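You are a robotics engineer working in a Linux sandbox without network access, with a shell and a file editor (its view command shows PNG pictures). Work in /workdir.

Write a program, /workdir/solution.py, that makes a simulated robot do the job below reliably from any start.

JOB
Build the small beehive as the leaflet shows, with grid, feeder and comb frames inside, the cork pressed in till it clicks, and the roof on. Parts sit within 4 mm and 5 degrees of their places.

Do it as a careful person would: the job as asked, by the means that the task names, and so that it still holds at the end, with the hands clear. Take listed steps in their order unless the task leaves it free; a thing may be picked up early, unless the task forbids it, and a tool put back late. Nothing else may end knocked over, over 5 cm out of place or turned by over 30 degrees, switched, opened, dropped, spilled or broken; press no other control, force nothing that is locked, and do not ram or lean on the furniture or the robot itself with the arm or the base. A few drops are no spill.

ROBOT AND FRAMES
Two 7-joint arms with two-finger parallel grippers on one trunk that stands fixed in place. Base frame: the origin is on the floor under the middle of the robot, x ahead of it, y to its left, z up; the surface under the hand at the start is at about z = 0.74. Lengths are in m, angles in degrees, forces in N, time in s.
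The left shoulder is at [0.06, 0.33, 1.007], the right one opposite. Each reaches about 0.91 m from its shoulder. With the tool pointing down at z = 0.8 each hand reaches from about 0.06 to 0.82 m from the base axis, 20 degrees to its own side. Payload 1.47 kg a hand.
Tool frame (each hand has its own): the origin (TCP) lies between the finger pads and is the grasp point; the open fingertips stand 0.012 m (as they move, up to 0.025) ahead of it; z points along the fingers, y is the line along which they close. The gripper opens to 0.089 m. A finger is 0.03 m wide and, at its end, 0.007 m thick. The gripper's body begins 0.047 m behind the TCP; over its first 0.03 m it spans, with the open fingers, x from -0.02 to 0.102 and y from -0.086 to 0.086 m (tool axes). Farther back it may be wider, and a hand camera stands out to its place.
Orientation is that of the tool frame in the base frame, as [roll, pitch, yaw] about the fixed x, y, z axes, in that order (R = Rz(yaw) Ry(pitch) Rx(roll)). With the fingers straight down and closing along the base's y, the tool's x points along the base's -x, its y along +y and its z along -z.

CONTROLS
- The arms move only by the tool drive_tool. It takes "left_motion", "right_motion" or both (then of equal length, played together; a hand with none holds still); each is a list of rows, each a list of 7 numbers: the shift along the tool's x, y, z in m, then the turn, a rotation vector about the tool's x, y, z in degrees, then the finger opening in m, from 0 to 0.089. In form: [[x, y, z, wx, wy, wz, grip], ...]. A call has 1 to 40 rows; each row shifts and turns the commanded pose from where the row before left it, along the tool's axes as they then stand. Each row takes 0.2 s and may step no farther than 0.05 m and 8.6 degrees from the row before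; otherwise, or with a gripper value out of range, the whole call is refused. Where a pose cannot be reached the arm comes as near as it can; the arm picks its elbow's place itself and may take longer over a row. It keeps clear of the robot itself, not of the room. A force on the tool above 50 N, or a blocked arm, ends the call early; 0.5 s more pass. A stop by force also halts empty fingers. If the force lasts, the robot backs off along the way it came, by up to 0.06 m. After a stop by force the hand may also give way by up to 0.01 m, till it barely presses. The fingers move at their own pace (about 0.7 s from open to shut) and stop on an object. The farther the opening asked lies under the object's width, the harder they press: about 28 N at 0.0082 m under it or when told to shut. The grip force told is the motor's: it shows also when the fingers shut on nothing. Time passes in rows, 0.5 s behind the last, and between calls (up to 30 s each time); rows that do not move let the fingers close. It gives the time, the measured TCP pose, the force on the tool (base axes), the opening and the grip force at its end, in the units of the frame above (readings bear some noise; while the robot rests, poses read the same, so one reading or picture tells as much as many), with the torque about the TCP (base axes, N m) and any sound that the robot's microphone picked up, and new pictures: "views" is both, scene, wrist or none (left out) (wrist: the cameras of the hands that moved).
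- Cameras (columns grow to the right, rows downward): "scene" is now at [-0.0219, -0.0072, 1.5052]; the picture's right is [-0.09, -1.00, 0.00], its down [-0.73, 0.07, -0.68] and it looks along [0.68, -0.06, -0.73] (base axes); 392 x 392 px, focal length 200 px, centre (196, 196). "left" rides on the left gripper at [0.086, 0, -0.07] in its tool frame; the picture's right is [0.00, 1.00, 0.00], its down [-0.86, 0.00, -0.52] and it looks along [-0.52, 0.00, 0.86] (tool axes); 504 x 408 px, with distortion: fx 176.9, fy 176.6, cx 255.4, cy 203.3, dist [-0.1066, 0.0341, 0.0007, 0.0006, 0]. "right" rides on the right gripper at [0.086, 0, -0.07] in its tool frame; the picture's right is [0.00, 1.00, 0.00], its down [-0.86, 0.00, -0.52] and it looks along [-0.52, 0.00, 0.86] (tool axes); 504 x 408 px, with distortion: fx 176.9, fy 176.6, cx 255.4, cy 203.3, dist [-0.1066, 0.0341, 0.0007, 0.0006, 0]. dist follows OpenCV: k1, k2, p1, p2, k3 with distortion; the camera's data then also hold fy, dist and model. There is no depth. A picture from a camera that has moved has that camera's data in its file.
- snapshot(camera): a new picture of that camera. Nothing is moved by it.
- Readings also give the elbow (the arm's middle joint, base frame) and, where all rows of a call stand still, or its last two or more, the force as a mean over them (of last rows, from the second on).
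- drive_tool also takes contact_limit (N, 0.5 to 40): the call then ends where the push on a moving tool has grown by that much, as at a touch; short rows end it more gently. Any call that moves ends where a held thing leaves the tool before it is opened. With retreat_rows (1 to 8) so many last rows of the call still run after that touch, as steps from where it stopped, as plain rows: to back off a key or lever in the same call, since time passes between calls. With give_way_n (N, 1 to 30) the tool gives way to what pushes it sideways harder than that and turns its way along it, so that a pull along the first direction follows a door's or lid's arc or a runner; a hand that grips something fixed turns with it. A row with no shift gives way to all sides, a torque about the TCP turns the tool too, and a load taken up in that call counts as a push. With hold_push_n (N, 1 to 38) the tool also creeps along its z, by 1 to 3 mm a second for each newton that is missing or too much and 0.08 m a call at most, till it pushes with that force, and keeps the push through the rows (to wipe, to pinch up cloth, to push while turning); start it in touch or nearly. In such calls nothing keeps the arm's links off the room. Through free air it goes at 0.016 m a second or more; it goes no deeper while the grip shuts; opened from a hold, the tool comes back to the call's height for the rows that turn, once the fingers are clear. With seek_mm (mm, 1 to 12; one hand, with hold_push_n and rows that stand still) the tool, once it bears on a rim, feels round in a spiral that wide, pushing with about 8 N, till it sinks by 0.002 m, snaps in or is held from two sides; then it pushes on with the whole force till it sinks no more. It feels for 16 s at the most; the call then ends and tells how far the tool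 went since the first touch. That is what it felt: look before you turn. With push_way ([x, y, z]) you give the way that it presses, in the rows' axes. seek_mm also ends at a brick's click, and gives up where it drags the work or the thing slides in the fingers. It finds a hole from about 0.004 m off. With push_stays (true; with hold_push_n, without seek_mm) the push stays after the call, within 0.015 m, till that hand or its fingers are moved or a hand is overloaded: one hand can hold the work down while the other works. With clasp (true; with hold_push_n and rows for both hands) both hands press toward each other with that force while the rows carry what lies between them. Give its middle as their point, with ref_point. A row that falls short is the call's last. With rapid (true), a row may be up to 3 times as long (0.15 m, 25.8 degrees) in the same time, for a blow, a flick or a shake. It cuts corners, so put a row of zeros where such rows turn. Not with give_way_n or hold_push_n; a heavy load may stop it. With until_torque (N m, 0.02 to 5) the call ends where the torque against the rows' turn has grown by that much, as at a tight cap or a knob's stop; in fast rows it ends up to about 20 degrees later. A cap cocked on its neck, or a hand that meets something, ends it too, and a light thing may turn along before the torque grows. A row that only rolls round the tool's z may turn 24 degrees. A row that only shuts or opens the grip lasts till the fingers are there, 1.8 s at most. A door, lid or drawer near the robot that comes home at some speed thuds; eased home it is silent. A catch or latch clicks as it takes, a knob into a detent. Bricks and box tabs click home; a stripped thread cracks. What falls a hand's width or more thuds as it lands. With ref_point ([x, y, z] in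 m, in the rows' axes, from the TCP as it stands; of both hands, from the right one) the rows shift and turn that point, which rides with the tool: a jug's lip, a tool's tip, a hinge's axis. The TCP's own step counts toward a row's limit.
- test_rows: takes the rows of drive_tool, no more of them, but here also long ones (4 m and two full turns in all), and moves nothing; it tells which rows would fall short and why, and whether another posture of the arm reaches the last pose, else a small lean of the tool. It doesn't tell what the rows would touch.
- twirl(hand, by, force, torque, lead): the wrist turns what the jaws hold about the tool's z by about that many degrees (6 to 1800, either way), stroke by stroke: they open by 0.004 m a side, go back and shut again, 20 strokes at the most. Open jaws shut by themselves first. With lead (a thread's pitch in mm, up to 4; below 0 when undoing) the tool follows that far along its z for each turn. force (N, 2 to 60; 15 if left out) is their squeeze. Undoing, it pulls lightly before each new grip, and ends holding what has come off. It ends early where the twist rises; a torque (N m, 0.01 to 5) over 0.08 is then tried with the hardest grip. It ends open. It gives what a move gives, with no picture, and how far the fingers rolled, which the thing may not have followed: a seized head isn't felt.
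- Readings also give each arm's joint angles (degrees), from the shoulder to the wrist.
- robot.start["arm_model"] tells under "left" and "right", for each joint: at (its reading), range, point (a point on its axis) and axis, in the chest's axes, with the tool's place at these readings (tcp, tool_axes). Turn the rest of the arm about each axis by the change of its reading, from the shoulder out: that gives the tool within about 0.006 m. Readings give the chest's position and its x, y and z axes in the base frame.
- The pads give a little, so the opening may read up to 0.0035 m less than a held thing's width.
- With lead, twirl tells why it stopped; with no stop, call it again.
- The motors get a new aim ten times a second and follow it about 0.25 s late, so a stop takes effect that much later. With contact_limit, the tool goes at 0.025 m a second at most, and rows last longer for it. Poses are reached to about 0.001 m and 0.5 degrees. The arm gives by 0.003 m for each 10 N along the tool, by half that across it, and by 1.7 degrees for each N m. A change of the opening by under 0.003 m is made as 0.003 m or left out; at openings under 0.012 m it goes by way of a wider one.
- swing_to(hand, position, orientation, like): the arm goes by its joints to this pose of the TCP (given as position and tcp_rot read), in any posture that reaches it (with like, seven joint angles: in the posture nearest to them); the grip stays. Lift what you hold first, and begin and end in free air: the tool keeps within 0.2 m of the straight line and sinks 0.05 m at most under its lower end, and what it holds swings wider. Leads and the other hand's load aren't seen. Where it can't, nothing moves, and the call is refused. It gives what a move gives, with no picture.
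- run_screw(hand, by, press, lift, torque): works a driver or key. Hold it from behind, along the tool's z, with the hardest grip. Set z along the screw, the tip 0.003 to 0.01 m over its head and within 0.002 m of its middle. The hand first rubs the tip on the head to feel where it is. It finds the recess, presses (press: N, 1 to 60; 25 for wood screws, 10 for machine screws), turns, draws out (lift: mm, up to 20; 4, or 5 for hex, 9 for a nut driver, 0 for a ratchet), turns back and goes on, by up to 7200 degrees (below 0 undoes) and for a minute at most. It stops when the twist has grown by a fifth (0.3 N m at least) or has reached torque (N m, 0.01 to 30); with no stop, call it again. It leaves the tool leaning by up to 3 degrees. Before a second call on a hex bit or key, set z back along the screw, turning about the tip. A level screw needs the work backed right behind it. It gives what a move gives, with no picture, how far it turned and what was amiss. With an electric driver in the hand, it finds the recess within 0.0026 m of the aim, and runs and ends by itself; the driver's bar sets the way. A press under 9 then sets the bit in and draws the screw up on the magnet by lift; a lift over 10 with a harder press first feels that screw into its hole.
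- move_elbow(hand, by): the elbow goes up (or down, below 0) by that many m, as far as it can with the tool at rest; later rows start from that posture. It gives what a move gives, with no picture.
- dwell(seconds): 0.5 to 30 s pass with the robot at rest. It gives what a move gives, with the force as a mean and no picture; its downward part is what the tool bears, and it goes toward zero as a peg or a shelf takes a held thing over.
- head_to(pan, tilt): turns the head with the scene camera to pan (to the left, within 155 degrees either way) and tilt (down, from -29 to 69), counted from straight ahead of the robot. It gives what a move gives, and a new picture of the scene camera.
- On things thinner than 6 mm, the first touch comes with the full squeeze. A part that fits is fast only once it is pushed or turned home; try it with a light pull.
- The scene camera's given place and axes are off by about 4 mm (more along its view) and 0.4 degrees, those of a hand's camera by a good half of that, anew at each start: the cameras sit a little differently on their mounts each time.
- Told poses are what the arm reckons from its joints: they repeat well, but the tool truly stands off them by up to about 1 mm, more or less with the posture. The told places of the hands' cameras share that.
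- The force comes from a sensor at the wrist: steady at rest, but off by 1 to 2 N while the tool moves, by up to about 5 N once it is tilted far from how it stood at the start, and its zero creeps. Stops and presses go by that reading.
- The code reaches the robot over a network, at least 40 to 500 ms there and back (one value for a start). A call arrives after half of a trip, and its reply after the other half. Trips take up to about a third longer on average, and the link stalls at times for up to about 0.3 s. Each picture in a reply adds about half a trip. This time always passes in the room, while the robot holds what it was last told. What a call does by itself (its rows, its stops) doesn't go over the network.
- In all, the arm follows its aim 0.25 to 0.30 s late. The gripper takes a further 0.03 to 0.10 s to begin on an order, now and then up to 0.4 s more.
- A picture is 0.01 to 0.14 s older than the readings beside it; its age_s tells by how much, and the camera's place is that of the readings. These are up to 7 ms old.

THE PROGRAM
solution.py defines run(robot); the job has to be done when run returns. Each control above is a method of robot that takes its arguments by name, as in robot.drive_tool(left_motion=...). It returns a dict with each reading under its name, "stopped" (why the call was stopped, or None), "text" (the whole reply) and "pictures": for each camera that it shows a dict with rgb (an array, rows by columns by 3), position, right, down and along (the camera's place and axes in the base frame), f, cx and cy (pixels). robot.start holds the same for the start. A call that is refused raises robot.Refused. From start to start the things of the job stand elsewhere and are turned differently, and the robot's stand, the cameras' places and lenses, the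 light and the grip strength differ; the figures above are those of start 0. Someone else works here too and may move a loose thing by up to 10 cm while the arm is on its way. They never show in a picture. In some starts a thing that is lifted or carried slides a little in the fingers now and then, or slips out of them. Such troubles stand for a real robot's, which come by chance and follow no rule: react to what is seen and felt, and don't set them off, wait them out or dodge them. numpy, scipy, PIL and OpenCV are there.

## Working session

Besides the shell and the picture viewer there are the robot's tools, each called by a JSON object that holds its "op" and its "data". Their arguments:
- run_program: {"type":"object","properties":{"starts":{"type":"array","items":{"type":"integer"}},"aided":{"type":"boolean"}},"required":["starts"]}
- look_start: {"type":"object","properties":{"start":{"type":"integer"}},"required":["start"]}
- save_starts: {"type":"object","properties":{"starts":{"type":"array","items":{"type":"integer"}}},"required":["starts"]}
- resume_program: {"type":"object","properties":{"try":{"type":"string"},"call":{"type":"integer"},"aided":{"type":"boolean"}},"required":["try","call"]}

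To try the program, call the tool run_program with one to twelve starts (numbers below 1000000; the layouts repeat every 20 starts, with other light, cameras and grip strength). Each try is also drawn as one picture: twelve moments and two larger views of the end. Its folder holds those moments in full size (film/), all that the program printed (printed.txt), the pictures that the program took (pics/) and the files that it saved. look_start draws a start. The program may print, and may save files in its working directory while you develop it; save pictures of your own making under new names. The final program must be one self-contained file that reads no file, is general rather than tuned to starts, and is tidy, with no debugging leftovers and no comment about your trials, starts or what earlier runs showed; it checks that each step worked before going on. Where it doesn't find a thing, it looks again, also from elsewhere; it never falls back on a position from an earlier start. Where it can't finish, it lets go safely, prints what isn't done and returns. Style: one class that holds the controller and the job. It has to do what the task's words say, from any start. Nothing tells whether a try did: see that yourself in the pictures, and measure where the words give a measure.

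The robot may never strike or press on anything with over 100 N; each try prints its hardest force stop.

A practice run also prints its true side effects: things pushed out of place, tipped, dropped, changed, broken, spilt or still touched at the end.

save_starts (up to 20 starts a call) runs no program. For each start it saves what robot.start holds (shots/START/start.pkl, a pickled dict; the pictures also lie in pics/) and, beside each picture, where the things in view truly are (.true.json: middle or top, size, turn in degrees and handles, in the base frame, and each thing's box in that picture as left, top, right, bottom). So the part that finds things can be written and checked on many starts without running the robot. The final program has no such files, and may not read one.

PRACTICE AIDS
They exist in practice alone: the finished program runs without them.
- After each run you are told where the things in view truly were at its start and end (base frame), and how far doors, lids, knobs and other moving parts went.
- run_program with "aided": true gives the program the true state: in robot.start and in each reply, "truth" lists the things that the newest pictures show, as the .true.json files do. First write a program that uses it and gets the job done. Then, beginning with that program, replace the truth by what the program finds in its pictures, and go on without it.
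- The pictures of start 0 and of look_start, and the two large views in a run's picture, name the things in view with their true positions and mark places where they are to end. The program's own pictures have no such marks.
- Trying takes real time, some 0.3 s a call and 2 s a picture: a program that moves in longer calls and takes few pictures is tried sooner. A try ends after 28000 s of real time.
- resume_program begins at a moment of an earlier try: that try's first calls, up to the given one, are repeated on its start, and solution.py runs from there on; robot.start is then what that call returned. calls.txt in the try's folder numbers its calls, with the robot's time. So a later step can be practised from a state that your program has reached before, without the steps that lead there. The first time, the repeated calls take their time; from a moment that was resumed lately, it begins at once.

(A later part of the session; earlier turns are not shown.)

```bash
cd /workdir; cat src/p3_plan.py
```

```text
# ------------------------------------------------------------------------------------- planning

UPPER_ARM, FOREARM, WRIST_OFFSET, WRIST_TO_TCP = 0.2977, 0.3512, 0.076, 0.247
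UP = np.array([0.0, 0.0, 1.0])
REACH_MARGIN = 0.006
BACK_LEAN = 42
CRUISE = 1.06
CARRY = TABLE + 0.155
RUN_IN = 0.037
SCOOP = 38
STRADDLE = 0.086
DRAW = shift(x=-0.04)
MEETING_PLACES = np.array([(0.48 + x, y, CRUISE - 0.01) for x in (0, -0.04, 0.04, 0.08, 0.12)
                           for y in sorted(np.linspace(-0.25, 0.25, 11), key=abs)])
CAMERA = shift(0.086, 0, -0.07) @ turn("y", -31.1)
TABLE_TOP = shift(z=TABLE), np.array([[[0.0, 1.3], [-1.0, 1.0], [-0.1, 0.0]]])

# The ways the fingers close on a part, as turns of its y axis about its z and x axes.
FACES, ENDS, EDGES = (0, 0), (90, 0), (0, 90)


def holds(xs, ys, zs, way, width, depths):
    """The middle of each grip, its way and width, and how far the fingertips go past the middle."""
    return [(point, way, width, depth) for *point, depth in itertools.product(xs, ys, zs, depths)]


def plate_holds(xs, height, thickness):
    return (holds(xs, [0], (12, 45, 78), FACES, thickness, (12, 0))
            + holds(xs[1:-1], [0], [height / 2], EDGES, height,
                    thickness / 2 - np.array([1.5, 3, 6])))


# Where each part is held to build it in, and where else it may be picked up when it has fallen.
HOLDS = {
    "yellow wall": holds((-70, -45, -20, 0, 65), [0], [72], FACES, 8, [18]),
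    "blue wall": holds((-70, -45, -20, 0, 65), [0], [72], FACES, 8, [18]),
    "white wall": holds((-36, -18, 0, 18, 36), [0], [72], FACES, 8, [18]),
    "grid": holds((-36, -18, 0, 18, 36), [0], [72], FACES, 6, [18]),
    "frame": holds((-44, -22, 0, 22, 44), [0], [78], FACES, 16, [24]),
    "feeder": holds([0], [0], [70], FACES, 8, (18, 6)),
    "gate": [((0, y, 57), ENDS, 18, depth) for y, depth in ((-15, 8), (-19, 7), (-22, 5))]
    + holds([0], [0], (24, 33, 42, 49, 55), ENDS, 44, (3, 5, 8))
    + holds((-12, 12), [0], (14, 28), FACES, 3, [9]),
    "cover": [((0, 0, 16), way, 22, depth) for way in (FACES, ENDS) for depth in (7.5, 4)],
    "cork": [((0, 0, z), (way, 0), 28, depth) for way in range(0, 180, 15)
             for z, depth in ((17, 6.5), (17, 2), (19, 1))],
    "roof": holds([0], [0], [60], FACES, 20, (9.5, 5)),
    "hive": holds((-102, 102), (-62, 62), [124], FACES, 26, [10]),
    "rack": holds([-110], [90], [52], FACES, 8, [12]),
}
RESCUE_HOLDS = {
    "yellow wall": plate_holds((-83, -45, -10, 10, 65, 83), 90, 8)
    + holds([36], [7], (30, 45), ENDS, 15, (1.8, 0))
    + holds([-40], [-8], [27], ENDS, 55.4, (2.8, 0)),
    "blue wall": plate_holds((-83, -45, -10, 10, 65, 83), 90, 8)
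    + holds([36], [-7], (30, 45), ENDS, 15, (1.8, 0)),
    "white wall": plate_holds((-43, -20, 0, 20, 43), 90, 8),
    "grid": plate_holds((-45, -20, 0, 20, 45), 89, 6),
    "frame": holds((-50, 0, 50), [0], (8, 40), FACES, 9, (12, 2))
    + holds((-58, -30, 0, 30, 58), [0], [78], FACES, 16, [6])
    + holds((-40, -20, 0, 20, 40), [0], [41], EDGES, 82, (3, 1.5, -1.5, -6))
    + holds((-73, -30, 0, 30, 73), [0], [77.5], EDGES, 9, (6, 3, -4.2)),
    "feeder": holds([0], (-28, 0, 28), (15, 40), ENDS, 51.5, (12, 0))
    + holds([0], (-24, 24), [30], EDGES, 60, (10, -8)),
    "cover": holds((-94, -45, 0, 45, 94), (-54, 0, 54), [3], EDGES, 6, (12, 0)),
    "cork": [((0, 0, 3), (way, 0), 20, 2.8) for way in range(0, 180, 30)]
    + holds([0], [0], [-1.5], ENDS, 28, [6]),
    "roof": holds((-35, 35), [0], [60], FACES, 20, (9.5, 5, 0))
    + holds((-60, 0, 60), (-82, 82), [14], FACES, 6, (16, 6))
    + holds((-122, 122), [0], [14], ENDS, 6, (16, 6)),
}
# The turns about its upright axis that leave a part as it is.
TWINS = {"white wall": (0, 180), "grid": (0, 180), "frame": (0, 180), "feeder": (0, 180),
         "roof": (0, 180), "cork": range(0, 360, 60)}
# How high over its place a part meets each narrow opening on its way down.
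ENTRIES = {"yellow wall": [120], "blue wall": [120], "white wall": [120], "grid": [90],
           "feeder": [90], "frame": [82, 8], "gate": [40], "cover": [30], "cork": [8],
           "roof": [40]}

Grip = collections.namedtuple("Grip", "hand pose width lean")
Plan = collections.namedtuple("Plan", "cost grips place")


def shoulder(hand):
    return np.array([0.06, 0.33 * SIDE[hand], 1.007])


def angle_about(axis, first, second):
    return np.arctan2(dot(np.cross(first, second), axis), dot(first, second))


def posture(hand, tools):
    """The elbow-up arm for each tool pose: joint angles, reach to spare, elbow and wrist."""
    axis = tools[..., :3, 2]
    hub = forearm = tools[..., :3, 3] - WRIST_TO_TCP * axis - shoulder(hand)
    for _ in range(3):
        hinge = unit(np.cross(forearm, axis))
        wrist = hub - WRIST_OFFSET * np.cross(axis, hinge)
        span, ahead = length(wrist)[..., None], unit(wrist * [1, 1, 0])
        upper, lower = (np.arccos(wrist[..., 2:] / span) + sign * np.arccos(
            np.clip((near ** 2 + span ** 2 - far ** 2) / (2 * near * span), -1, 1))
            for sign, near, far in ((-1, UPPER_ARM, FOREARM), (1, FOREARM, UPPER_ARM)))
        elbow = UPPER_ARM * (ahead * np.sin(upper) + UP * np.cos(upper))
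        upper, lower = upper - np.radians(10.16), lower + np.radians(12.75)
        forearm = ahead * np.sin(lower) + UP * np.cos(lower)
    joints = np.concatenate([
        angle_about(UP, np.array([1, 0, 0]), ahead), upper, 0 * upper, lower - upper,
        angle_about(forearm, np.cross(UP, ahead), hinge), angle_about(hinge, forearm, axis),
        angle_about(axis, np.cross(axis, hinge), tools[..., :3, 0])], axis=-1)
    joints[..., ::2] *= -SIDE[hand]
    return {"joints": np.degrees(joints), "spare": UPPER_ARM + FOREARM - span[..., 0],
            "elbow": elbow + shoulder(hand), "wrist": wrist + shoulder(hand)}


def strain(hand, tools, margin=REACH_MARGIN):
    """How awkward each tool pose is for the arm; infinite where it is out of reach."""
    arm = posture(hand, tools)
    _, _, _, elbow, twist, bend, roll = np.abs(np.moveaxis(arm["joints"], -1, 0))
    cost = ((np.maximum(0.05 - arm["spare"], 0) / 0.04) ** 2 + np.maximum(roll - 150, 0) / 25
            + np.maximum(30 - bend, 0) / 20)
    possible = ((arm["spare"] > margin) & (arm["joints"][..., 1] > -BACK_LEAN) & (elbow < 170)
                & (twist < 130) & (bend > 10) & (bend < 150) & (roll < 173))
    return np.where(possible, cost, np.inf)


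def tilt(poses):
    """The angle of each tool pose from straight down, in degrees."""
    return np.degrees(np.arccos(np.clip(-poses[..., 2, 2], -1, 1)))


def has_fallen(pose):
    """Whether a part does not stand upright on the table or in the rack."""
    return bool(pose[2, 2] < 0.99 or pose[2, 3] > TABLE + 0.02)


def stands_on(name, base, poses):
    """Whether a part's middle is over the hive floor or the rack."""
    point = middle(name, inverse(poses[base]) @ poses[name])
    return contains(model(base)["boxes"][:1, :2], point[None, :2]).item()


def within_reach(hand, tools):
    """The tool poses, drawn in where the arm is too short, or out where it would lean far back."""
    tools = tools.copy()
    for _ in range(4):
        arm = posture(hand, tools)
        outward = (np.maximum(1 - BACK_LEAN - arm["joints"][..., 1], 0) * 3 * MM
                   - np.maximum(REACH_MARGIN - arm["spare"], 0))
        tools[..., :3, 3] += outward[..., None] * unit((arm["wrist"] - shoulder(hand)) * [1, 1, 0])
    return tools


def climb(hand, tools, count=10, height=CRUISE):
    """The way from each tool pose up to a height."""
    rise = np.maximum(height - tools[..., 2, 3], 0)
    poses = np.repeat(tools[None], count + 1, axis=0)
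    poses[..., 2, 3] += np.multiply.outer(np.linspace(0, 1, count + 1) ** 1.3, rise)
    poses[1:] = within_reach(hand, poses[1:])
    return poses


def stages(hand, start, joints, goal, stride):
    """Poses on the way to `goal`, between which the tool turns by `stride` degrees at most."""
    change = posture(hand, goal)["joints"] - joints
    shares = np.linspace(0, 1, int(np.abs(change[[0, 4, 6]]).sum() / stride) + 2)[1:-1]
    axis = unit(np.cross(start[:3, 2], goal[:3, 2]))
    swivel = axis @ start[:3, :3] * angle_about(axis, start[:3, 2], goal[:3, 2])
    for share in shares:
        pose = within_reach(hand, shift(*share * (goal - start)[:3, 3]) @ start
                            @ nudge([0, 0, 0, *share * swivel]))
        roll = joints[6] + share * change[6]
        yield pose @ turn("z", SIDE[hand] * (posture(hand, pose)["joints"][6] - roll))
    yield goal


def carrying_height(name, tools, in_hand):
    """How high each tool pose has to be for the part and the hand to pass over the hive."""
    points = np.vstack([apply(in_hand, model(name)["corners"]), *corners(hand_boxes(0.03))])
    return CARRY - (tools[..., 2, :3] @ points.T).min(-1)


def low_route(hand, name, in_hand, stops, poses):
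    """The way of a laden hand through the stops, just over the hive; None if it is not free."""
    way = [stops[0]]
    for stop in stops[1:]:
        for stage in stages(hand, way[-1], posture(hand, way[-1])["joints"], stop, 20):
            way += between(way[-1], stage, 0.035)
    way = np.array(way)
    way[:, 2, 3] = np.maximum(way[:, 2, 3], carrying_height(name, way, in_hand))
    bodies = opaque(without(poses, name))
    for lift in (0, 0.025, 0.05):
        tools = within_reach(hand, shift(z=lift) @ way)
        room = np.minimum(clearance(tools, hand_boxes(0.03), bodies),
                          clearance(tools @ in_hand, model(name)["boxes"], bodies))
        if room.min() > 0.008 and strain(hand, tools, margin=2 * MM).max() < np.inf:
            return tools
    return None


def round_the_corner(poses, tool, target):
    """A stop on the gate's way to `target` that takes it round the open hive, not over it."""
    along = middle("gate", inverse(poses["hive"]) @ poses["gate"])[0]
    corner = poses["hive"] @ shift(np.clip(along, -0.15, 0.15), -0.09)
    return shift(*(corner - target)[:2, 3]) @ tool


def leaned(lean):
    """The turn of a hand about its fingertips; at a steep lean it scoops a plate up by its rim."""
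    return shift(z=0.018) @ turn("x", lean) @ shift(z=-0.018)


def allowance(lean):
    """How much wider than a part the fingers open."""
    return 0.018 if abs(lean) == SCOOP else 0.01


def perch(hand, tool, poses):
    """The lowest pose over `tool` from which the wide open hand can safely have a look."""
    tools = within_reach(hand, np.array([shift(z=z) @ tool for z in (0.07, 0.1, 0.13, 0.16)]))
    return tools[np.minimum(clearance(tools, hand_boxes(WIDE_OPEN), opaque(poses)), 0.012).argmax()]


def close_ups(name, poses):
    """A hand, and its poses all round a part from which the camera sees that from near."""
    rounds = []
    for hand in HANDS:
        tools = np.array([perch(hand, pointing_down(*middle(name, poses[name]) - 0.02 * UP, yaw)
                                @ turn("y", -15), poses) for yaw in range(0, 360, 72)])
        tools = tools[np.argsort(posture(hand, tools)["joints"][:, 6])]
        costs = strain(hand, climb(hand, tools, 3), margin=4 * MM).max(0)
        costs[clearance(tools, hand_boxes(WIDE_OPEN), opaque(poses)) < 0.008] = np.inf
        rounds.append((np.minimum(costs, 9).sum(), hand, tools[costs < np.inf]))
    return min(rounds)[1:]


def rolled(tool, side, angle, push):
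    """The pose of the wide open hand, pushed along (mm) and rolled about one of its fingertips."""
    tip = shift(0, side * WIDE_OPEN / 2, fingertip(WIDE_OPEN))
    return tool @ shift(y=-side * push * MM) @ tip @ turn("x", side * angle) @ inverse(tip)


def parking(hand, roll, laden):
    """A tool pose at the hand's own side (over the table if laden), the last joint near `roll`."""
    x, y, yaw = (0.52, 0.46, 196) if laden else (0.3, 0.52, 218)
    return pointing_down(x, y * SIDE[hand], CRUISE, (yaw + np.clip(roll, -140, 140)) * SIDE[hand])


def above(name, place, height):
    """A part's pose on its way down; the gate runs its foot along the wall to find its guides."""
    lean = (name == "gate") * np.clip((height / MM - 14) / 22, 0, 1)
    return place @ shift(y=1.8 * MM * lean ** 2, z=height) @ turn("x", 4 * lean)


def hover(name, place):
    """Where a part waits over its place, touching nothing."""
    return above(name, place @ spot(0, -10 * (name == "gate"), 0),
                 (ENTRIES[kind(name)][0] + 8) * MM)


@functools.lru_cache(None)
def grip_choices(name, fallen=False):
    """Tool poses in a part's frame at which both pads and nothing else meet it, with their widths
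    and costs."""
    poses, widths, costs = [], [], []
    part = np.eye(4), model(name)["boxes" if name == "cork" else "cores"]
    for point, way, width, depth in HOLDS[name] + RESCUE_HOLDS.get(name, []) * fallen:
        tools = np.array([spot(*point) @ turn("zx", way) @ turn("z", flip) @ turn("y", angle)
                          for flip in (0, 180) for angle in np.arange(0, 360, 7.5)]
                         ) @ shift(z=depth * MM - fingertip(width * MM))
        tools = tools[gap(tools, hand_boxes((width + 3) * MM), np.eye(4),
                          model(name)["cores"]) > 1 * MM]
        for side in (0, 1):
            pad = hand_boxes(width * MM)[side:4:2]
            tools = tools[gap(tools @ shift(y=(14 * side - 7) * MM), pad, *part) < -2.5 * MM]
        poses.extend(tools)
        widths.extend([width * MM] * len(tools))
        costs.extend([(point[0] / 60) ** 2 - depth / 20 + 5 * (width * MM > STRADDLE)] * len(tools))
    return np.array(poses), np.array(widths), np.array(costs) - min(costs)


def resemblance(tools, tool):
    """From 0 to 1, how much each of the tool poses is like the given one or its mirror image."""
    aligned = np.abs(tools[:, :3, 1] @ tool[:3, 1]) * (tools[:, :3, 2] @ tool[:3, 2])
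    return np.exp(-(length(tools[:, :3, 3] - tool[:3, 3]) / 0.02) ** 2 - (1 - aligned) / 0.05)


def is_firm(name, grip):
    return resemblance(grip_choices(kind(name))[0], grip.pose).max() > 0.4


def hand_sweep(grip):
    """A grip's pose, and the boxes that the hand fills as it closes and opens."""
    shut, opened = hand_boxes(grip.width), hand_boxes(min(grip.width + 0.012, WIDE_OPEN))
    return grip.pose, np.stack([np.minimum(shut, opened)[..., 0], np.maximum(shut, opened)[..., 1]], 2)


def access(hand, name, choices, bodies, pose, start, lean=0):
    """For each grip, the cost of holding a part at `pose`, of moving it straight between there
    and `start`, and of climbing from `start`."""
    grips, widths, costs = choices
    tools, starts = (at @ grips @ leaned(lean) for at in (pose, start))
    costs = costs + (tilt(tools) / 30) ** 2 + min(abs(lean), 8)
    costs += np.maximum(strain(hand, tools), strain(hand, starts))
    approach = climb(hand, shift(z=0.055) @ starts @ shift(z=-0.05), 4)
    approach[0] = tools @ shift(z=-RUN_IN)
    costs[strain(hand, approach, margin=4 * MM).max(0) == np.inf] = np.inf
    if abs(lean) == SCOOP:
        room = gap(grips @ leaned(lean), hand_boxes(widths.min() + allowance(lean)), np.eye(4),
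                   model(name)["cores"])
        costs[(widths > 0.01) | (room < 1.5 * MM)] = np.inf
    lies_flat = abs(pose[2, 1]) > 0.97
    costs[tilt(tools) > np.where(widths > STRADDLE, 18 * lies_flat - 1,
                                 95 if has_fallen(pose) else 62)] = np.inf
    for width in set(widths[costs < np.inf]):
        chosen = (costs < np.inf) & (widths == width)
        way = climb(hand, starts[chosen], 6)
        hand_room = clearance([tools[chosen], tools[chosen] @ shift(z=-0.05), *way[:4]],
                              hand_boxes(min(width + allowance(lean) - 4 * MM, WIDE_OPEN)), bodies)
        hand_room = np.minimum(hand_room.reshape(6, -1).min(0),
                               gap(tools[chosen], hand_boxes(width), *TABLE_TOP) + 0.3 * MM)
        part_room = clearance(way[1:5] @ inverse(grips[chosen]), model(name)["cores"], bodies)
        costs[chosen] += np.where((hand_room > 1 * MM) & (part_room.reshape(4, -1).min(0) > 0),
                                  np.maximum(1 - hand_room / (8 * MM), 0), np.inf)
    return costs


def plan_move(name, poses, place, held=None, shunned=()):
    """The easiest way to bring a part to `place` on the hive, from where it lies or from the grip
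    `held`: one grip, or two with a hand-over between them, which another may have to follow.
    Tool poses near the `shunned` ones are avoided."""
    bodies = opaque(without(poses, name))
    firm = grip_choices(kind(name))
    if held:
        present = held.pose, held.width, 0 if is_firm(name, held) else np.inf
        firm = [np.concatenate([column, [own]]) for column, own in zip(firm, present)]
    choices = firm if held else grip_choices(kind(name), has_fallen(poses[name]))
    (grips, widths, _), count = choices, len(firm[0])
    fresh = np.where(np.arange(count) < count - bool(held), 0, np.inf)
    leans, picks, puts = (0, 3, -3) + (SCOOP, -SCOOP) * (len(grips) > count), {}, {}
    places = [place @ turn("z", twin) for twin in TWINS.get(kind(name), [0])]
    for hand in HANDS:
        if held:
            picks[hand] = np.where((fresh > 0) & (hand == held.hand), 0, np.inf)[None]
        else:
            picks[hand] = np.array([access(hand, name, choices, bodies, poses[name],
                                           shift(z=0.015) @ poses[name], lean) for lean in leans])
            picks[hand] += sum(3 * resemblance(poses[name] @ grips, tool) for tool in shunned)
        puts[hand] = np.array([access(hand, name, firm, bodies, poses["hive"] @ twin,
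                                      poses["hive"] @ hover(name, twin)) for twin in places])

    def grip(hand, index, picked):
        return Grip(hand, grips[index], widths[index],
                    picked * leans[picks[hand][:, index].argmin()])

    best = Plan(np.inf, [], place)
    for hand in HANDS:
        rolls = posture(hand, np.array([poses[name], *poses["hive"] @ places])[:, None]
                        @ firm[0])["joints"][..., 6]
        costs = picks[hand].min(0)[:count] + puts[hand] + ((rolls[1:] - rolls[0]) / 250) ** 2
        twin, index = np.unravel_index(costs.argmin(), costs.shape)
        if costs.min() < best.cost:
            best = Plan(costs.min(), [grip(hand, index, True)], places[twin])
    for and_back, hand in itertools.product((False, True), HANDS):
        firsts = np.flatnonzero(picks[hand].min(0) < best.cost)
        onward = 12 + firm[2] + puts[hand].min() if and_back else 5 + puts[OTHER[hand]].min(0)
        costs = picks[hand].min(0)[firsts, None] + onward + fresh
        costs[np.abs(grips[firsts, :3, 2] @ firm[0][:, :3, 2].T) > np.cos(np.radians(30))] = np.inf
        order = zip(*np.unravel_index(np.argsort(costs, None)[:4000], costs.shape))
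        for rank, (row, second) in enumerate(order):
            if costs[row, second] + rank / 300 >= best.cost:
                break
            pair = [grip(hand, firsts[row], True), grip(OTHER[hand], second, False)]
            if gap(*hand_sweep(pair[0]), *hand_sweep(pair[1]))[0] > 3 * MM:
                cost = costs[row, second] + meetings(*pair, MEETING_PLACES[:1])[1].min()
                if cost < best.cost:
                    best = Plan(cost, pair, place)
    return best


def post_grip(name, poses):
    """The easiest grip on a post of the hive floor or the rack; None if there is none."""
    grips, widths, _ = grip_choices(name)
    tools = poses[name] @ grips
    room = clearance(tools, hand_boxes(widths[0] + 0.01), opaque(poses))
    costs = np.array([np.where(room > 2 * MM, strain(hand, tools) + (tilt(tools) / 30) ** 2, np.inf)
                      for hand in HANDS])
    side, index = np.unravel_index(costs.argmin(), costs.shape)
    return Grip(HANDS[side], grips[index], widths[index], 0) if costs.min() < np.inf else None


def elbow_room(places, table, poses):
    """How far each place on the table is from the table's edge and from the things on it."""
    edges = ConvexHull(table[:, :2]).equations
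    things = np.vstack([apply(pose, model(name)["skin"][0]) for name, pose in poses.items()])
    return np.minimum(-(places[:, :2] @ edges[:, :2].T + edges[:, 2]).max(1),
                      cdist(places[:, :2], things[:, :2]).min(1))


def plan_rake(name, poses, table, shunned):
    """A hand, its pose just over a part and a shift that drags the part into the open; or None."""
    pose, others = poses[name], without(poses, name)
    points, normals, _, _ = model(name)["skin"]
    points = apply(pose, points[normals @ pose[2, :3] > 0.55])
    points = points[np.argsort(length(points - points.mean(0)))[:32:4]]
    tools = np.array([pointing_down(*point, yaw) @ turn("y", lean) for point in points
                      for yaw in range(0, 360, 30) for lean in (0, 25, -25)])
    tools = shift(z=0.012) @ tools @ shift(z=-fingertip(0))
    drags = np.array([(poses["hive"] @ turn("z", bearing))[:3, 0] * reach
                      for bearing in range(0, 360, 15) for reach in (0.04, 0.07, 0.1, 0.14)])
    ends = middle(name, pose) + drags
    merits = (np.minimum(elbow_room(ends, table, without(others, "rack")), 0.14) - length(drags) / 5
              - np.maximum(length(ends[:, :2]) - 0.68, 0))
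    for drag in drags[np.argsort(-merits)]:
        way = np.array([shift(*share * drag) for share in np.linspace(0, 1, 6)])
        if clearance(way[1:] @ pose, model(name)["cores"], opaque(others)).min() < -5 * MM:
            continue
        room = clearance(way[:, None] @ tools, hand_boxes(0), opaque(others)).reshape(6, -1).min(0)
        costs = np.array([strain(hand, way[:, None] @ tools).max(0) for hand in HANDS])
        costs += (np.where(room > 3 * MM, tilt(tools) / 25, np.inf) + np.linspace(0, 1, len(tools))
                  + sum(3 * resemblance(tools, tool) for tool in shunned))
        if costs.min() < np.inf:
            side, index = np.unravel_index(costs.argmin(), costs.shape)
            return HANDS[side], tools[index], shift(*drag)
    return None


def meetings(giver, taker, places):
    """Poses of a part for a hand-over, each hand pointing in and down, and their costs: a row
    for each place."""
    axes = {grip.hand: grip.pose[:3, 2] for grip in (giver, taker)}
    left, up = unit(axes["right"] - axes["left"]), -unit(axes["right"] + axes["left"])
    pose = np.eye(4)
    pose[:3, :3] = [np.cross(left, up), left, up]
    sways = np.array(list(itertools.product((0, 15, -15), (0, 20, -20, -40), (0, 20, -20))))
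    poses = np.tile(np.eye(4), (len(places), len(sways), 1, 1))
    poses[..., :3, :3] = Rotation.from_euler("xyz", sways, degrees=True).as_matrix()
    poses[..., :3, 3] = places[:, None]
    poses = poses @ pose @ shift(*-giver.pose[:3, 3])
    return poses, length(sways) / 50 + sum(strain(grip.hand, poses @ grip.pose @ shift(z=-back)) / 2
                                           for grip in (giver, taker) for back in (0, 0.11))


def arm_gap(hand, tools, other_tool):
    """For each tool pose, how far the middle line of that arm stays from the other arm's."""
    def line(side, poses):
        arm, shares = posture(side, poses), np.linspace(0, 1, 6)[:, None, None]
        return np.concatenate([arm["wrist"] + shares * (end - arm["wrist"]) for end in (
            arm["elbow"], (poses @ shift(z=-0.08))[:, :3, 3])])

    return length(line(hand, tools)[:, None] - line(OTHER[hand], other_tool[None])).min((0, 1))


def viewpoints(hand, name, poses, seat, other_tool, other_opening):
    """Free tool poses from which a hand's camera sees most of a part in the other hand, now and
    on its seat, the best first."""
    tools = np.array([shift(*middle(name, poses[name])) @ turn("z", bearing)
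                      @ turn("y", 180 - slope) @ shift(z=-away) @ turn("z", roll)
                      @ inverse(CAMERA) for bearing in range(0, 360, 20) for slope in (40, 55, 70)
                      for away in (0.2, 0.25, 0.31) for roll in (0, 40, -40, 80, -80)])
    costs = strain(hand, tools) + (tilt(tools) / 70) ** 2
    costs[posture(hand, shift(z=0.08) @ tools)["joints"][:, 1] < -BACK_LEAN] = np.inf
    tools, costs = tools[costs < 1.5], costs[costs < 1.5]
    own, other = hand_boxes(WIDE_OPEN), hand_boxes(other_opening)
    way = climb(hand, tools, 2)
    room = clearance(way, own, opaque(poses) + [(other_tool, other), TABLE_TOP])
    free = (room.reshape(3, -1).min(0) > 0.035) & (arm_gap(hand, way[-1], other_tool) > 0.18)
    for drop in (-0.05, 0, 0.06, 0.12):
        lowered = shift(z=-drop) @ other_tool
        free &= arm_gap(hand, tools, lowered) > 0.18
        free &= clearance(tools, own, [(lowered, other)]) > 0.035

    def area_seen(tool, pose):
        points, normals, _, _ = model(name)["skin"]
        points, eye = apply(pose, points + MM * normals), (tool @ CAMERA)[:3, 3]
        facing = dot(eye - points, normals @ pose[:3, :3].T)[:, 0] / length(eye - points) ** 2
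        hands = [(pose @ inverse(poses[name]) @ other_tool, other), (tool, own[:-2])]
        return facing[facing > 0] @ ~hidden(eye, points[facing > 0],
                                            opaque({**poses, name: pose}) + hands)

    tools, costs = tools[free], costs[free]
    sights = unit((np.array([other_tool, *tools]) @ CAMERA)[:, :3, 3] - middle(name, poses[name]))
    merits = length(np.cross(sights[1:], sights[0])) * [
        area_seen(tool, poses[name]) + area_seen(tool, seat) for tool in tools]
    return tools[np.argsort(-merits / (1 + costs))]
```

```bash
cd /workdir; head -330 src/p4_job.py
```

```text
# ------------------------------------------------------------------------------------------ job

# Places (x, y, yaw) from which the left hand looks over the table; the right one mirrors them.
LOOKOUTS = (((0.42, 0.40, -45), (0.60, 0.36, -135), (0.58, 0.05, 135), (0.42, 0.02, 20),
             (0.42, 0.02, -70)),
            ((0.34, 0.10, 60), (0.52, 0.22, 90), (0.66, 0.22, 180), (0.52, 0.52, -90),
             (0.52, 0.52, 0)))
# The parts, already built in, that guide a part to its place.
GUIDES = {"grid": ["yellow wall", "blue wall"], "frame": ["yellow wall", "blue wall"],
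          "gate": ["yellow wall"], "cork": ["cover"]}
# Shifts (mm, along and across the part) for one try after another at going in.
FEELERS = ((0, 0), (0, 0), (0, 0.9), (0, -0.9), (1.2, 0), (-1.2, 0), (1, 1.5), (-1, -1.5),
           (-1, 1.5), (1, -1.5))
# Roll (degrees), push and sinking (mm) of a hand that straddles a flat plate.
STRADDLE_WAY = ((8, 3, 0), (4, 4, 0), (0, 5, 0), (-3, 6, 0), (-6, 8, 2), (-8, 10, 4), (-4, 10, 6),
                (0, 10, 6), (0, 10, 0))


class Setback(Exception):
    """A step has not worked; the part is looked for anew and the step is done again."""


class Blocked(Setback):
    """An arm has not got to where it was sent."""


class HiveBuilder:
    def __init__(self, robot):
        self.robot = robot
        self.reading = robot.start
        self.opening = dict.fromkeys(HANDS, WIDE_OPEN)
        self.mounts = {camera: np.eye(4) for camera in (*HANDS, "scene")}
        self.gains = {}
        self.table = None
        self.poses = {}
        self.held = {}
        self.built = []
        self.drawn = set()
        self.shunned = []
        self.hand_overs = 0
        self.sounds = ""

    # ---- moving

    def tool(self, hand):
        return (shift(*self.reading[f"{hand}_position"])
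                @ turn("xyz", self.reading[f"{hand}_tcp_rot"]))

    def width(self, hand):
        return self.reading[f"{hand}_grip_width"]

    def call(self, control, **arguments):
        try:
            reply = getattr(self.robot, control)(**arguments)
        except self.robot.Refused as refusal:
            raise Blocked(f"{control} was refused: {refusal}") from refusal
        self.reading = {**self.reading, **reply}
        self.sounds += str(reply.get("heard", ""))
        for hand, (name, in_hand, width) in list(self.held.items()):
            if self.width(hand) < width / 2 or (
                    "left the tool" in (reply["stopped"] or "") and len(self.held) == 1):
                del self.held[hand]
                raise Setback(f"the {name} has left the fingers")
            self.locate(name, self.tool(hand) @ in_hand)

    def rows(self, hand, poses):
        steps = [inverse(first) @ second for first, second in zip([self.tool(hand), *poses], poses)]
        return [np.r_[step[:3, 3], Rotation.from_matrix(step[:3, :3]).as_rotvec(degrees=True),
                      self.opening[hand]].round(6).tolist() for step in steps]

    def drive(self, hand, poses, step=0.045, **options):
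        """Takes the tool through the poses; tells whether it got to the last one."""
        way = [pose for start, end in zip([self.tool(hand), *poses], poses)
               for pose in between(start, end, step)]
        for first in range(0, len(way), 40):
            leg = way[first:first + 40]
            self.call("drive_tool", **{f"{hand}_motion": self.rows(hand, leg)}, **options)
            if self.reading["stopped"] or distance(self.tool(hand), leg[-1]) > 0.006:
                return False
        return True

    def move(self, hand, *poses, step=0.02, **options):
        if not self.drive(hand, poses, step, **options):
            raise Blocked(f"the {hand} hand was held up")

    def set_fingers(self, hand, opening):
        self.opening[hand] = float(np.clip(opening, 0, WIDE_OPEN))
        self.drive(hand, [self.tool(hand)])

    def rise(self, hand, height=CRUISE):
        """Up to a height, where an empty hand opens to clear its camera's view."""
        if self.tool(hand)[2, 3] < height - 0.02:
            self.move(hand, *climb(hand, self.tool(hand), height=height)[1:], step=0.045)
        if hand not in self.held and self.opening[hand] < WIDE_OPEN:
            self.set_fingers(hand, WIDE_OPEN)

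    def swing(self, hand, goal):
        for pose in stages(hand, self.tool(hand), self.reading[f"{hand}_joint angles"], goal, 150):
            angles = Rotation.from_matrix(pose[:3, :3]).as_euler("xyz", degrees=True)
            self.call("swing_to", hand=hand, position=pose[:3, 3].tolist(),
                      orientation=angles.tolist(),
                      like=np.clip(posture(hand, pose)["joints"], -174, 174).tolist())
            if distance(self.tool(hand), pose) > 0.01:
                raise Blocked(f"the {hand} arm was held up")

    def travel(self, hand, goal):
        """Up, across at cruising height (if need be by way of the side), and down."""
        way = climb(hand, goal)[::-1]
        self.rise(hand)
        try:
            self.swing(hand, way[0])
        except Blocked:
            self.withdraw(hand)
            self.swing(hand, parking(hand, posture(hand, way[0])["joints"][6], hand in self.held))
            self.swing(hand, way[0])
        if distance(way[0], goal) > MM:
            self.move(hand, *way[1:], step=0.045)

    def ferry(self, hand, *stops):
        """Carries the held part to the last of the stops, low if the way is free."""
        way = low_route(hand, *self.held[hand][:2], [self.tool(hand), *stops], self.poses)
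        if way is None or not self.drive(hand, way):
            self.travel(hand, stops[-1])
            return
        drift = posture(hand, way[-1])["joints"] - self.reading[f"{hand}_joint angles"]
        if np.abs(drift).max() > 12:
            self.swing(hand, way[-1])
        self.drive(hand, stops[-1:], 0.02, contact_limit=6)

    def withdraw(self, hand):
        goal = parking(hand, self.reading[f"{hand}_joint angles"][6], hand in self.held)
        self.rise(hand)
        if distance(self.tool(hand), goal) > 0.02:
            self.swing(hand, goal)

    def park(self, hand):
        """Takes a hand out to its side; if the other arm is in its way, that one goes first."""
        try:
            self.withdraw(hand)
        except Blocked:
            with contextlib.suppress(Blocked):
                self.withdraw(OTHER[hand])
            self.drive(hand, [self.tool(hand) @ shift(z=-0.03)], 0.01)
            self.withdraw(hand)

    def clear_hands(self):
        for hand in HANDS:
            if hand not in self.held and not self.opening[hand]:
                self.set_fingers(hand, self.width(hand) + 0.008)
        for hand in sorted(HANDS, key=lambda side: (side in self.held, -self.tool(side)[2, 3])):
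            self.park(hand)

    # ---- looking

    def view(self, camera):
        """The newest picture of a camera, corrected for its colour cast and its mount."""
        hands = [(self.tool(hand), hand_boxes(self.width(hand))[:-2 if hand == camera else None])
                 for hand in HANDS]
        view = make_view(camera, self.reading["pictures"][camera], hands, self.gains.get(camera, 1))
        return {**view, "pose": view["pose"] @ self.mounts[camera]}

    def look(self, *cameras):
        views = []
        for camera in cameras:
            self.call("snapshot", camera=camera)
            views.append(self.view(camera))
        return views

    def look_round(self, lookouts):
        self.clear_hands()
        self.call("head_to", pan=0, tilt=52)
        views = self.look("scene")
        for hand in HANDS:
            for x, y, yaw in () if hand in self.held else lookouts:
                with contextlib.suppress(Blocked):
                    self.swing(hand, pointing_down(x, y * SIDE[hand], 1.0, yaw * SIDE[hand]))
                    views += self.look(hand)
            self.park(hand)
        return views

    def watch(self, hand, name, seat):
        """Brings a free hand's camera to bear on the part in the other hand, leaving that hand
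        its way to the seat.  Gives the camera that watches."""
        other = OTHER[hand]
        way = climb(other, seat @ inverse(self.held[other][1]))
        goals = viewpoints(hand, name, self.poses, seat, self.tool(other), self.width(other))
        for goal in goals[:20:5]:
            with contextlib.suppress(Blocked):
                self.travel(hand, goal)
                self.call("test_rows", **{f"{other}_motion": self.rows(other, way)})
                if "other arm" not in self.reading["text"]:
                    return hand
        self.park(hand)
        return "scene"

    def riders(self, name):
        """The parts that stand in the hive or in the rack."""
        if name == "rack" and name in self.poses:
            return [part for part, slot in SLOTS.items() if part in self.poses
                    and distance(self.poses[part], self.poses[name] @ spot(*slot, 15)) < 0.012]
        return self.built if name == "hive" else []

    def locate(self, name, pose):
        """Notes a thing's new pose; what stands in it has moved along."""
        self.poses.update({rider: pose @ inverse(self.poses[name]) @ self.poses[rider]
                           for rider in self.riders(name)})
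        self.poses[name] = pose

    def freedom(self, name):
        """The things that move as one with this one, and how far off they may be."""
        pose = self.poses[name]
        for hand, (part, _, width) in self.held.items():
            if part == name:
                twist, rock = 2 * (name in ("cover", "gate")), 3 * (width > 0.04)
                return [name], pads(self.tool(hand), width), spread(
                    (1.5, 0, 5), (rock + twist / 4, 0.8 if name == "cork" else 4, rock / 2 + twist))
        if pose[2, 2] > 0.99999:
            return [name, *self.riders(name)], pose, spread((4, 4, 0), (0, 0, 2.5))
        return [name], shift(*middle(name, pose)), spread((4, 4, 0.7), (1.5, 1.5, 5))

    def measure(self, levels, views, **loose):
        """Refines the poses of things, and tells whether the views bear each out to its level."""
        groups = [loose.get(name) or self.freedom(name) for name in levels]
        slack = [([number], None, spread(1.5, 0.2) if number else spread(0.6, 0.15))
                 for number in range(len(views))]
        play = [([name], self.poses[name], spread((0.7, 0.3, 0), (0.1, 0, 0.1)))
                for name in ("yellow wall", "blue wall", "cover") if name in groups[0][0][1:]]
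        poses = self.poses
        for name, group in zip(levels, groups):
            views, poses = refit(views, poses, name, [group, *slack * (group is groups[0])])
        views, poses, _ = fit_edges(views, poses, groups + slack + play, (3, 2, 1.5))
        if any(agreement(views, name, poses, LIKELY) < level for name, level in levels.items()):
            return False
        self.poses = poses
        for hand, (name, _, width) in self.held.items():
            self.held[hand] = name, inverse(self.tool(hand)) @ poses[name], width
        return True

    def find(self, name, views, missing=()):
        """Confirms a thing where it was, or seeks it: upright, and failing that in any position."""
        former, riders = self.poses.get(name), self.riders(name)
        if (former is not None and self.measure({name: CERTAIN}, views)
                and agreement(views, name, self.poses) > CERTAIN):
            return True
        known = without(self.poses, *riders, *missing)
        score, pose = 0.0, former
        if former is not None:
            score = agreement(views, name, self.poses) * support(name, known)
        for upright in (False,) if name == "gate" or name in SLOTS else (True, False):
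            if score < CERTAIN and (upright or name in PLACES):
                found = search(views, name, known, upright)
                if found[0] > score + (0.12 if score > SURE and not upright else 0):
                    score, pose = found
        if score > SURE:
            self.locate(name, right_way_up(name, pose, former))
        return score > SURE

    def calibrate(self, views):
        """Finds how the cameras truly sit, from how things stand in many views."""
        loose = [([number for number, view in enumerate(views) if view["camera"] == camera], None,
                  spread(3, 0.4)) for camera in self.mounts]
        loose += [([number], None, spread(0.3, 0.03)) for number in range(len(views))]
        loose += [self.freedom(name) for name in self.poses if name not in ("leaflet", "gate")]
        views[:], self.poses, moves = fit_edges(views, self.poses, loose, (8, 6, 4, 3, 2, 2))
        self.mounts = {camera: mount @ move
                       for (camera, mount), move in zip(self.mounts.items(), moves)}

    def survey(self):
        """Finds all things from scratch, calibrating the cameras on the way."""
        self.gains = {camera: white_balance(self.view(camera)) for camera in self.mounts}
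        for lookouts in LOOKOUTS:
            views, self.poses = self.look_round(lookouts), {}
            if self.find("hive", views):
                self.calibrate(views)
            if self.find("panels", views):
                rack = self.poses["rack"] = self.poses.pop("panels")
                self.poses.update({name: rack @ spot(x, y, 15) for name, (x, y) in SLOTS.items()})
            for name in ("leaflet", "roof", "cover", "feeder", "cork", "gate"):
                self.find(name, views)
            self.calibrate(views)
            self.table = table_places(views, [evidence(view, {}) for view in views], 0.02)
            if {"hive", "rack", "leaflet"} <= set(self.poses):
                break
        if not {"hive", "rack"} <= set(self.poses):
            raise Setback("the hive floor or the rack is not to be seen")

    def look_again(self, wanted):
        """Brings all poses up to date, till the hive and the wanted part have been seen.  A part
        that is not seen keeps its pose, unless the wanted one now lies there."""
        held = [name for name, _, _ in self.held.values()]
        names = [name for name in ("hive", "rack", "leaflet", *PLACES)
                 if name not in (*self.built, *held)]
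        for lookouts in LOOKOUTS:
            views, missing = self.look_round(lookouts), []
            for name in sorted(names, key=wanted.__eq__):
                if not self.find(name, views, missing):
                    missing.append(name)
            if "hive" not in missing and wanted not in missing:
                for name in set(missing) & set(PLACES) & set(self.poses):
                    if overlap(name, wanted, self.poses) > 5 * MM:
                        del self.poses[name]
                return
        raise Setback(f"the hive or the {wanted} is not to be seen")

    def inspect_cork(self):
        """Tells which way the cork points; from afar it looks the same whichever way it lies."""
        (hand, tools), views = close_ups("cork", self.poses), []
        for tool in tools:
            with contextlib.suppress(Blocked):
                self.travel(hand, tool)
                views += self.look(hand)
        self.rise(hand)
        self.poses["cork"] = cork_pose(views, self.poses)

    # ---- handling

    def take(self, name, grip):
        """Closes a hand on a part, which lies free or is held by the other hand."""
        hand, planned, views = grip.hand, self.poses[name], []

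        def aim(back):
            return self.poses[name] @ grip.pose @ leaned(grip.lean) @ shift(z=-back)

        def check():
            views[:] = views * (has_fallen(planned) and not self.held) + self.look(*self.held, hand)
            if not self.measure({name: SURE}, views):
                raise Setback(f"the {name} is not where it was")
            moved = distance(planned @ grip.pose, self.poses[name] @ grip.pose)
            if not self.held and (moved > 0.012 or angle_between(planned, self.poses[name]) > 12):
                raise Setback(f"the {name} has moved")
```

```bash
cd /workdir; tail -n +331 src/p4_job.py
```

```text
        self.travel(hand, aim(0.11) if self.held else perch(hand, aim(0.05), self.poses))
        check()
        self.set_fingers(hand, grip.width + allowance(grip.lean))
        self.move(hand, within_reach(hand, aim(0.05)), step=0.01)
        check()
        if grip.width > STRADDLE:
            self.straddle(hand, aim(0), np.sign(grip.pose[2, 1]))
        else:
            way = [within_reach(hand, aim(RUN_IN)), aim(0)]
            if self.drive(hand, way, 0.02, contact_limit=6) and grip.width > 0.07:
                self.drive(hand, [shift(z=-0.008) @ aim(0)], MM, contact_limit=3)
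                self.drive(hand, [shift(z=0.002) @ self.tool(hand)])
            if (inverse(self.tool(hand)) @ aim(0))[2, 3] > 3 * MM:
                raise Blocked(f"the fingers have met something on their way to the {name}")
        self.set_fingers(hand, grip.width - 0.012 if grip.width > 0.04 else 0)
        self.opening[hand] = 0.0
        if abs(grip.lean) == SCOOP:
            self.move(hand, shift(z=0.6 * model(name)["size"].max()) @ self.tool(hand), step=0.006)
        if not -0.004 < self.width(hand) - grip.width < 0.002:
            raise Setback(f"the fingers have missed the {name}")
        self.held[hand] = name, inverse(grip.pose), self.width(hand)

    def straddle(self, hand, goal, side):
        """Gets the fingers round a flat plate that is as wide as they open: one goes down beside
        it and pushes it along, and the other is pressed down over the far edge."""
        self.move(hand, shift(z=0.02) @ rolled(goal, side, 8, -5))
        self.drive(hand, [rolled(goal, side, 8, -5)], 0.003, contact_limit=8)
        self.drive(hand, [shift(z=-sink * MM) @ rolled(goal, side, angle, push)
                          for angle, push, sink in STRADDLE_WAY], 0.0015)

    def let_go(self, hand, back):
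        """Opens the fingers a little, or rolls them off a wide plate, and draws them back."""
        _, in_hand, width = self.held.pop(hand)
        self.set_fingers(hand, self.width(hand) + 0.008)
        if width > STRADDLE:
            self.drive(hand, [rolled(self.tool(hand), -np.sign(in_hand[1, 2]), 12, push)
                              for push in (0, -4)], 0.002)
        self.move(hand, shift(*back) @ self.tool(hand), step=0.008)

    def draw_nearer(self, name):
        """Slides the hive floor or the rack a little toward the robot by one of its posts."""
        grip = post_grip(name, self.poses)
        if grip is None:
            raise Setback(f"the {name} is out of reach")
        self.park(OTHER[grip.hand])
        self.take(name, grip)
        self.move(grip.hand, DRAW @ self.tool(grip.hand), step=0.003)
        self.drawn.add(name)
        self.let_go(grip.hand, 0.05 * UP)

    def rake(self, name):
        """Drags a fallen part into the open, with the shut fingers pressed on it."""
        plan = plan_rake(name, self.poses, self.table, self.shunned)
        if plan is None:
            raise Setback(f"there is no way to fetch the {name}")
        hand, tool, drag = plan
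        self.shunned.append(tool)
        self.park(OTHER[hand])
        self.travel(hand, perch(hand, shift(z=0.04) @ tool, self.poses))
        self.set_fingers(hand, 0)
        self.move(hand, tool, contact_limit=6)
        self.drive(hand, [shift(z=-0.02) @ tool], 0.002, contact_limit=5)
        self.drive(hand, [drag @ self.tool(hand)], 0.004, hold_push_n=8,
                   push_way=(-tool[2, :3]).tolist())
        self.drive(hand, [shift(z=0.06) @ self.tool(hand)], 0.01)
        self.poses[name] = drag @ self.poses[name]

    def pick_up(self, name, grip):
        self.park(OTHER[grip.hand])
        self.shunned.append(self.poses[name] @ grip.pose)
        self.take(name, grip)
        self.move(grip.hand, shift(z=0.015) @ self.tool(grip.hand), contact_limit=15)
        self.shunned.pop()
        self.hand_overs = 0
        self.rise(grip.hand, carrying_height(name, self.tool(grip.hand), inverse(grip.pose)))

    def hand_over(self, name, giver, taker):
        """Passes a part on, away from the hive and the table's edge."""
        poses, costs = meetings(giver, taker, MEETING_PLACES)
        costs -= 30 * elbow_room(MEETING_PLACES, self.table,
                                 without(self.poses, "rack", *PLACES))[:, None]
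        self.ferry(giver.hand, poses.reshape(-1, 4, 4)[costs.argmin()] @ giver.pose)
        self.take(name, taker)
        self.let_go(giver.hand, -0.11 * self.tool(giver.hand)[:3, 2])
        self.park(giver.hand)

    def seat(self, name, place):
        """Where a part has to go, given how the parts that guide it truly stand."""
        hive = self.poses["hive"]
        points = [apply(inverse(hive) @ self.poses[guide], np.array([place[0, 3], 0, 0.04]))
                  - apply(PLACES[guide], np.array([place[0, 3], 0, 0.04]))
                  for guide in GUIDES.get(kind(name), [])] or [np.zeros(3)]
        skew = np.degrees((points[0][0] - points[-1][0]) / 0.124)
        return hive @ shift(*np.mean(points, axis=0)[:2]) @ place @ turn("z", skew)

    def sight(self, name, cameras, level, felt_home=False):
        """Measures the hive and the held part.  A touch at the very height of the part's seat
        outweighs a doubtful view of it in the dark of the hive."""
        views = self.look(*cameras)
        if not any(self.measure({"hive": SURE, **levels}, views)
                   for levels in ([{name: CERTAIN}, {}] if felt_home else [{name: level}])):
            raise Setback(f"the {name} or the hive is not where it should be")

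    def lower(self, hand, name, seat, push):
        """Lets a part down till it bears with `push` newtons, slowly at each opening."""
        height = (self.poses[name][2, 3] - seat[2, 3]) / MM
        way = []
        while height > -12:
            nearest = min(abs(height - mark) for mark in [0, *ENTRIES[kind(name)]])
            height -= np.clip(nearest - 2, 1, 5)
            way.append(above(name, seat, height * MM) @ inverse(self.held[hand][1]))
        self.drive(hand, way, contact_limit=push)

    def carry(self, hand, pose):
        """Brings the held part to a pose nearby, unless it touches something first."""
        self.drive(hand, [pose @ inverse(self.held[hand][1])], 0.005, contact_limit=5)

    def in_place(self, name, place, slack=1.0):
        off = inverse(self.seat(name, place)) @ self.poses[name]
        aside = length(middle(name, off)[:2] - model(name)["middle"][:2])
        if name == "cork":
            return self.clicked() or max(aside, off[2, 3]) < 3.6 * MM * slack
        return (aside < 3 * MM * slack and off[2, 3] < 2.5 * MM * slack
                and angle_between(np.eye(4), off) < 2.5 * slack)

    def clicked(self):
        return "snap" in self.sounds or "click" in self.sounds

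    def press_cork(self, hand, seat):
        """Presses on the cork with the shut fingers till it clicks."""
        tools = np.array([pointing_down(*apply(seat, 0.026 * UP), yaw) for yaw in range(0, 360, 15)]
                         ) @ shift(z=-fingertip(0))
        tools = np.vstack([tools @ shift(z=0.025) @ turn("y", lean) @ shift(z=-0.025)
                           for lean in (0, 10, -10)])
        tool = tools[np.argmin(strain(hand, tools) + tilt(tools) / 3
                               + [angle_between(self.tool(hand), tool) / 90 for tool in tools])]
        self.move(hand, shift(z=0.02) @ tool)
        self.set_fingers(hand, 0)
        self.move(hand, shift(z=0.003) @ tool)
        self.drive(hand, [shift(z=-0.028) @ tool], 0.85 * MM, contact_limit=40)
        self.drive(hand, [shift(z=0.04) @ tool], 0.01)
        self.set_fingers(hand, 0.04)
        if not self.clicked():
            raise Setback("the cork has not clicked")

    def put_in(self, name, hand, place):
        def ends():
            seat = self.seat(name, place)
            return np.array([seat, hover(name, seat)]) @ inverse(self.held[hand][1])

        stops = [within_reach(hand, shift(z=0.012) @ ends()[1])]
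        if name == "gate":
            stops.insert(0, round_the_corner(self.poses, stops[0], ends()[1] @ self.held[hand][1]))
        self.ferry(hand, *stops)
        cameras = [hand, self.watch(OTHER[hand], name, self.seat(name, place))]
        self.sight(name, cameras, SURE)
        self.sounds = ""
        height = entry = ENTRIES[kind(name)][0] * MM
        push = 6 if "wall" in name else 4
        for along, across in FEELERS:
            if strain(hand, ends(), margin=2 * MM).max() == np.inf:
                raise Setback(f"the {name} has shifted too far in the fingers")
            seat = self.seat(name, place) @ spot(along, across, 0)
            self.carry(hand, above(name, seat, height + 7 * MM))
            self.carry(hand, above(name, seat, height + 4 * MM))
            self.lower(hand, name, seat, push)
            felt_home = self.in_place(name, place) and (seat - self.poses[name])[2, 3] < 3 * MM
            self.sight(name, cameras, LIKELY, felt_home)
            if self.in_place(name, place, slack=2 if felt_home else 1):
                break
            foot = model(name)["corners"] * [1, 1, 0]
            height = min(apply(inverse(seat) @ self.poses[name], foot)[:, 2].max(), entry)
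            if height < entry - 3 * MM:
                push = min(push + 3, 13)
            self.move(hand, shift(z=0.005) @ self.tool(hand))
        else:
            raise Setback(f"the {name} does not go in")
        self.let_go(hand, 0.05 * UP)
        seat = self.poses[name] = self.seat(name, place)
        if name == "cork" and not self.clicked():
            self.press_cork(hand, seat)
        seen = self.measure({"hive": SURE, name: LIKELY}, self.look(*cameras),
                            **{name: ([name], seat, spread(1, (0.2, 0.7, 0.5)))})
        self.park(OTHER[hand])
        if not seen or not self.in_place(name, place, slack=1.5):
            raise Setback(f"the {name} has not stayed in its place")

    def set_down(self, hand):
        """Puts the held part down on the freest piece of table nearby."""
        name, tool = self.held[hand][0], self.tool(hand)
        others = without(self.poses, name)
        foot = np.append(middle(name, self.poses[name])[:2],
                         apply(self.poses[name], model(name)["corners"])[:, 2].min() - 0.02)
        tools = np.array([shift(*place - foot) @ tool for place in self.table])
        room = np.minimum(clearance(tools, hand_boxes(WIDE_OPEN), opaque(others)) + 0.08,
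                          elbow_room(self.table, self.table, others))
        self.travel(hand, tools[np.argmin(strain(hand, tools) - 50 * np.minimum(room, 0.15)
                                          + length(self.table - foot))])
        self.carry(hand, shift(z=-0.045) @ self.poses[name])
        self.let_go(hand, 0.05 * UP)

    # ---- the job

    def choose(self, step):
        """The loose part for this step (one that lies in the hive comes first), the grip to pick
        it up with if there is any, and which of hive floor and rack have to be drawn nearer."""
        names = [name for name in self.poses if kind(name) == kind(step) and name not in self.built]
        if not names:
            raise Setback(f"the {step} has not been seen")
        hive = self.poses["hive"], bounds(model("hive")["cores"])
        names = [name for name in names
                 if gap(self.poses[name], model(name)["cores"], *hive)[0] < 2 * MM] or names
        names.sort(key=lambda name: not has_fallen(self.poses[name]))
        least, best = np.inf, (names[0], None, ())
        for bases in ((), ("hive",), ("rack",), ("rack", "hive")):
            effort = len(bases) * (20 if has_fallen(self.poses[names[0]]) else 6)
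            if least < effort or self.drawn.intersection(bases):
                continue
            moved = {name: DRAW @ pose for base in bases for name, pose in self.poses.items()
                     if name == base or stands_on(name, base, self.poses)}
            for name in names:
                plan = plan_move(name, {**self.poses, **moved}, PLACES[step], shunned=self.shunned)
                if plan.cost + effort < least:
                    least, best = plan.cost + effort, (name, plan.grips[0], bases)
        return best

    def fetch(self, name, grip, bases):
        """Picks a part up, or does the next thing that is needed for that."""
        if bases:
            self.draw_nearer(bases[0])
            self.look_again(name)
        elif grip:
            self.pick_up(name, grip)
        else:
            self.rake(name)
            raise Setback(f"the {name} lay where it could not be gripped")

    def deliver(self, name, place):
        """Hands the held part over as often as it takes, and puts it in."""
        while True:
            (hand, (_, in_hand, width)), = self.held.items()
            plan = plan_move(name, self.poses, place, Grip(hand, inverse(in_hand), width, 0))
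            if len(plan.grips) == 1:
                return self.put_in(name, hand, plan.place)
            if not plan.grips or self.hand_overs >= 3:
                self.set_down(hand)
                raise Setback(f"the {name} has to be picked up anew")
            self.hand_overs += 1
            self.hand_over(name, *plan.grips)

    def is_home(self, name, place):
        return not self.held and (name != "cork" or self.clicked()) and any(
            self.in_place(name, place @ turn("z", twin), slack=1.3)
            for twin in TWINS.get(kind(name), [0]))

    def install(self, step):
        """Does one step of the leaflet, starting over after each setback."""
        name, place, troubles = step, PLACES[step], collections.Counter()
        while sum(troubles.values()) < 18 and max(troubles.values(), default=0) < 6:
            try:
                if troubles:
                    self.look_again(name)
                    if name == "cork" and not self.held:
                        self.inspect_cork()
                if not (troubles and self.is_home(name, place)):
                    while not self.held:
                        name, grip, bases = self.choose(step)
                        self.fetch(name, grip, bases)
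                    self.deliver(name, place)
                self.built.append(name)
                return
            except Setback as trouble:
                print(f"Setback: {trouble}.")
                troubles[str(trouble)] += 1
        raise Setback(f"the {step} could not be built in")

    def run(self):
        try:
            self.survey()
            for step in PLACES:
                self.install(step)
            print("The hive is built.")
        except Exception as trouble:  # Whatever went wrong, the hands still have to let go safely.
            print(f"Stopped: {trouble}. Not done: {', '.join(list(PLACES)[len(self.built):])}.")
        for hand in list(self.held):
            with contextlib.suppress(Setback):
                self.set_down(hand)
        with contextlib.suppress(Setback):
            self.clear_hands()


def run(robot):
    HiveBuilder(robot).run()
```

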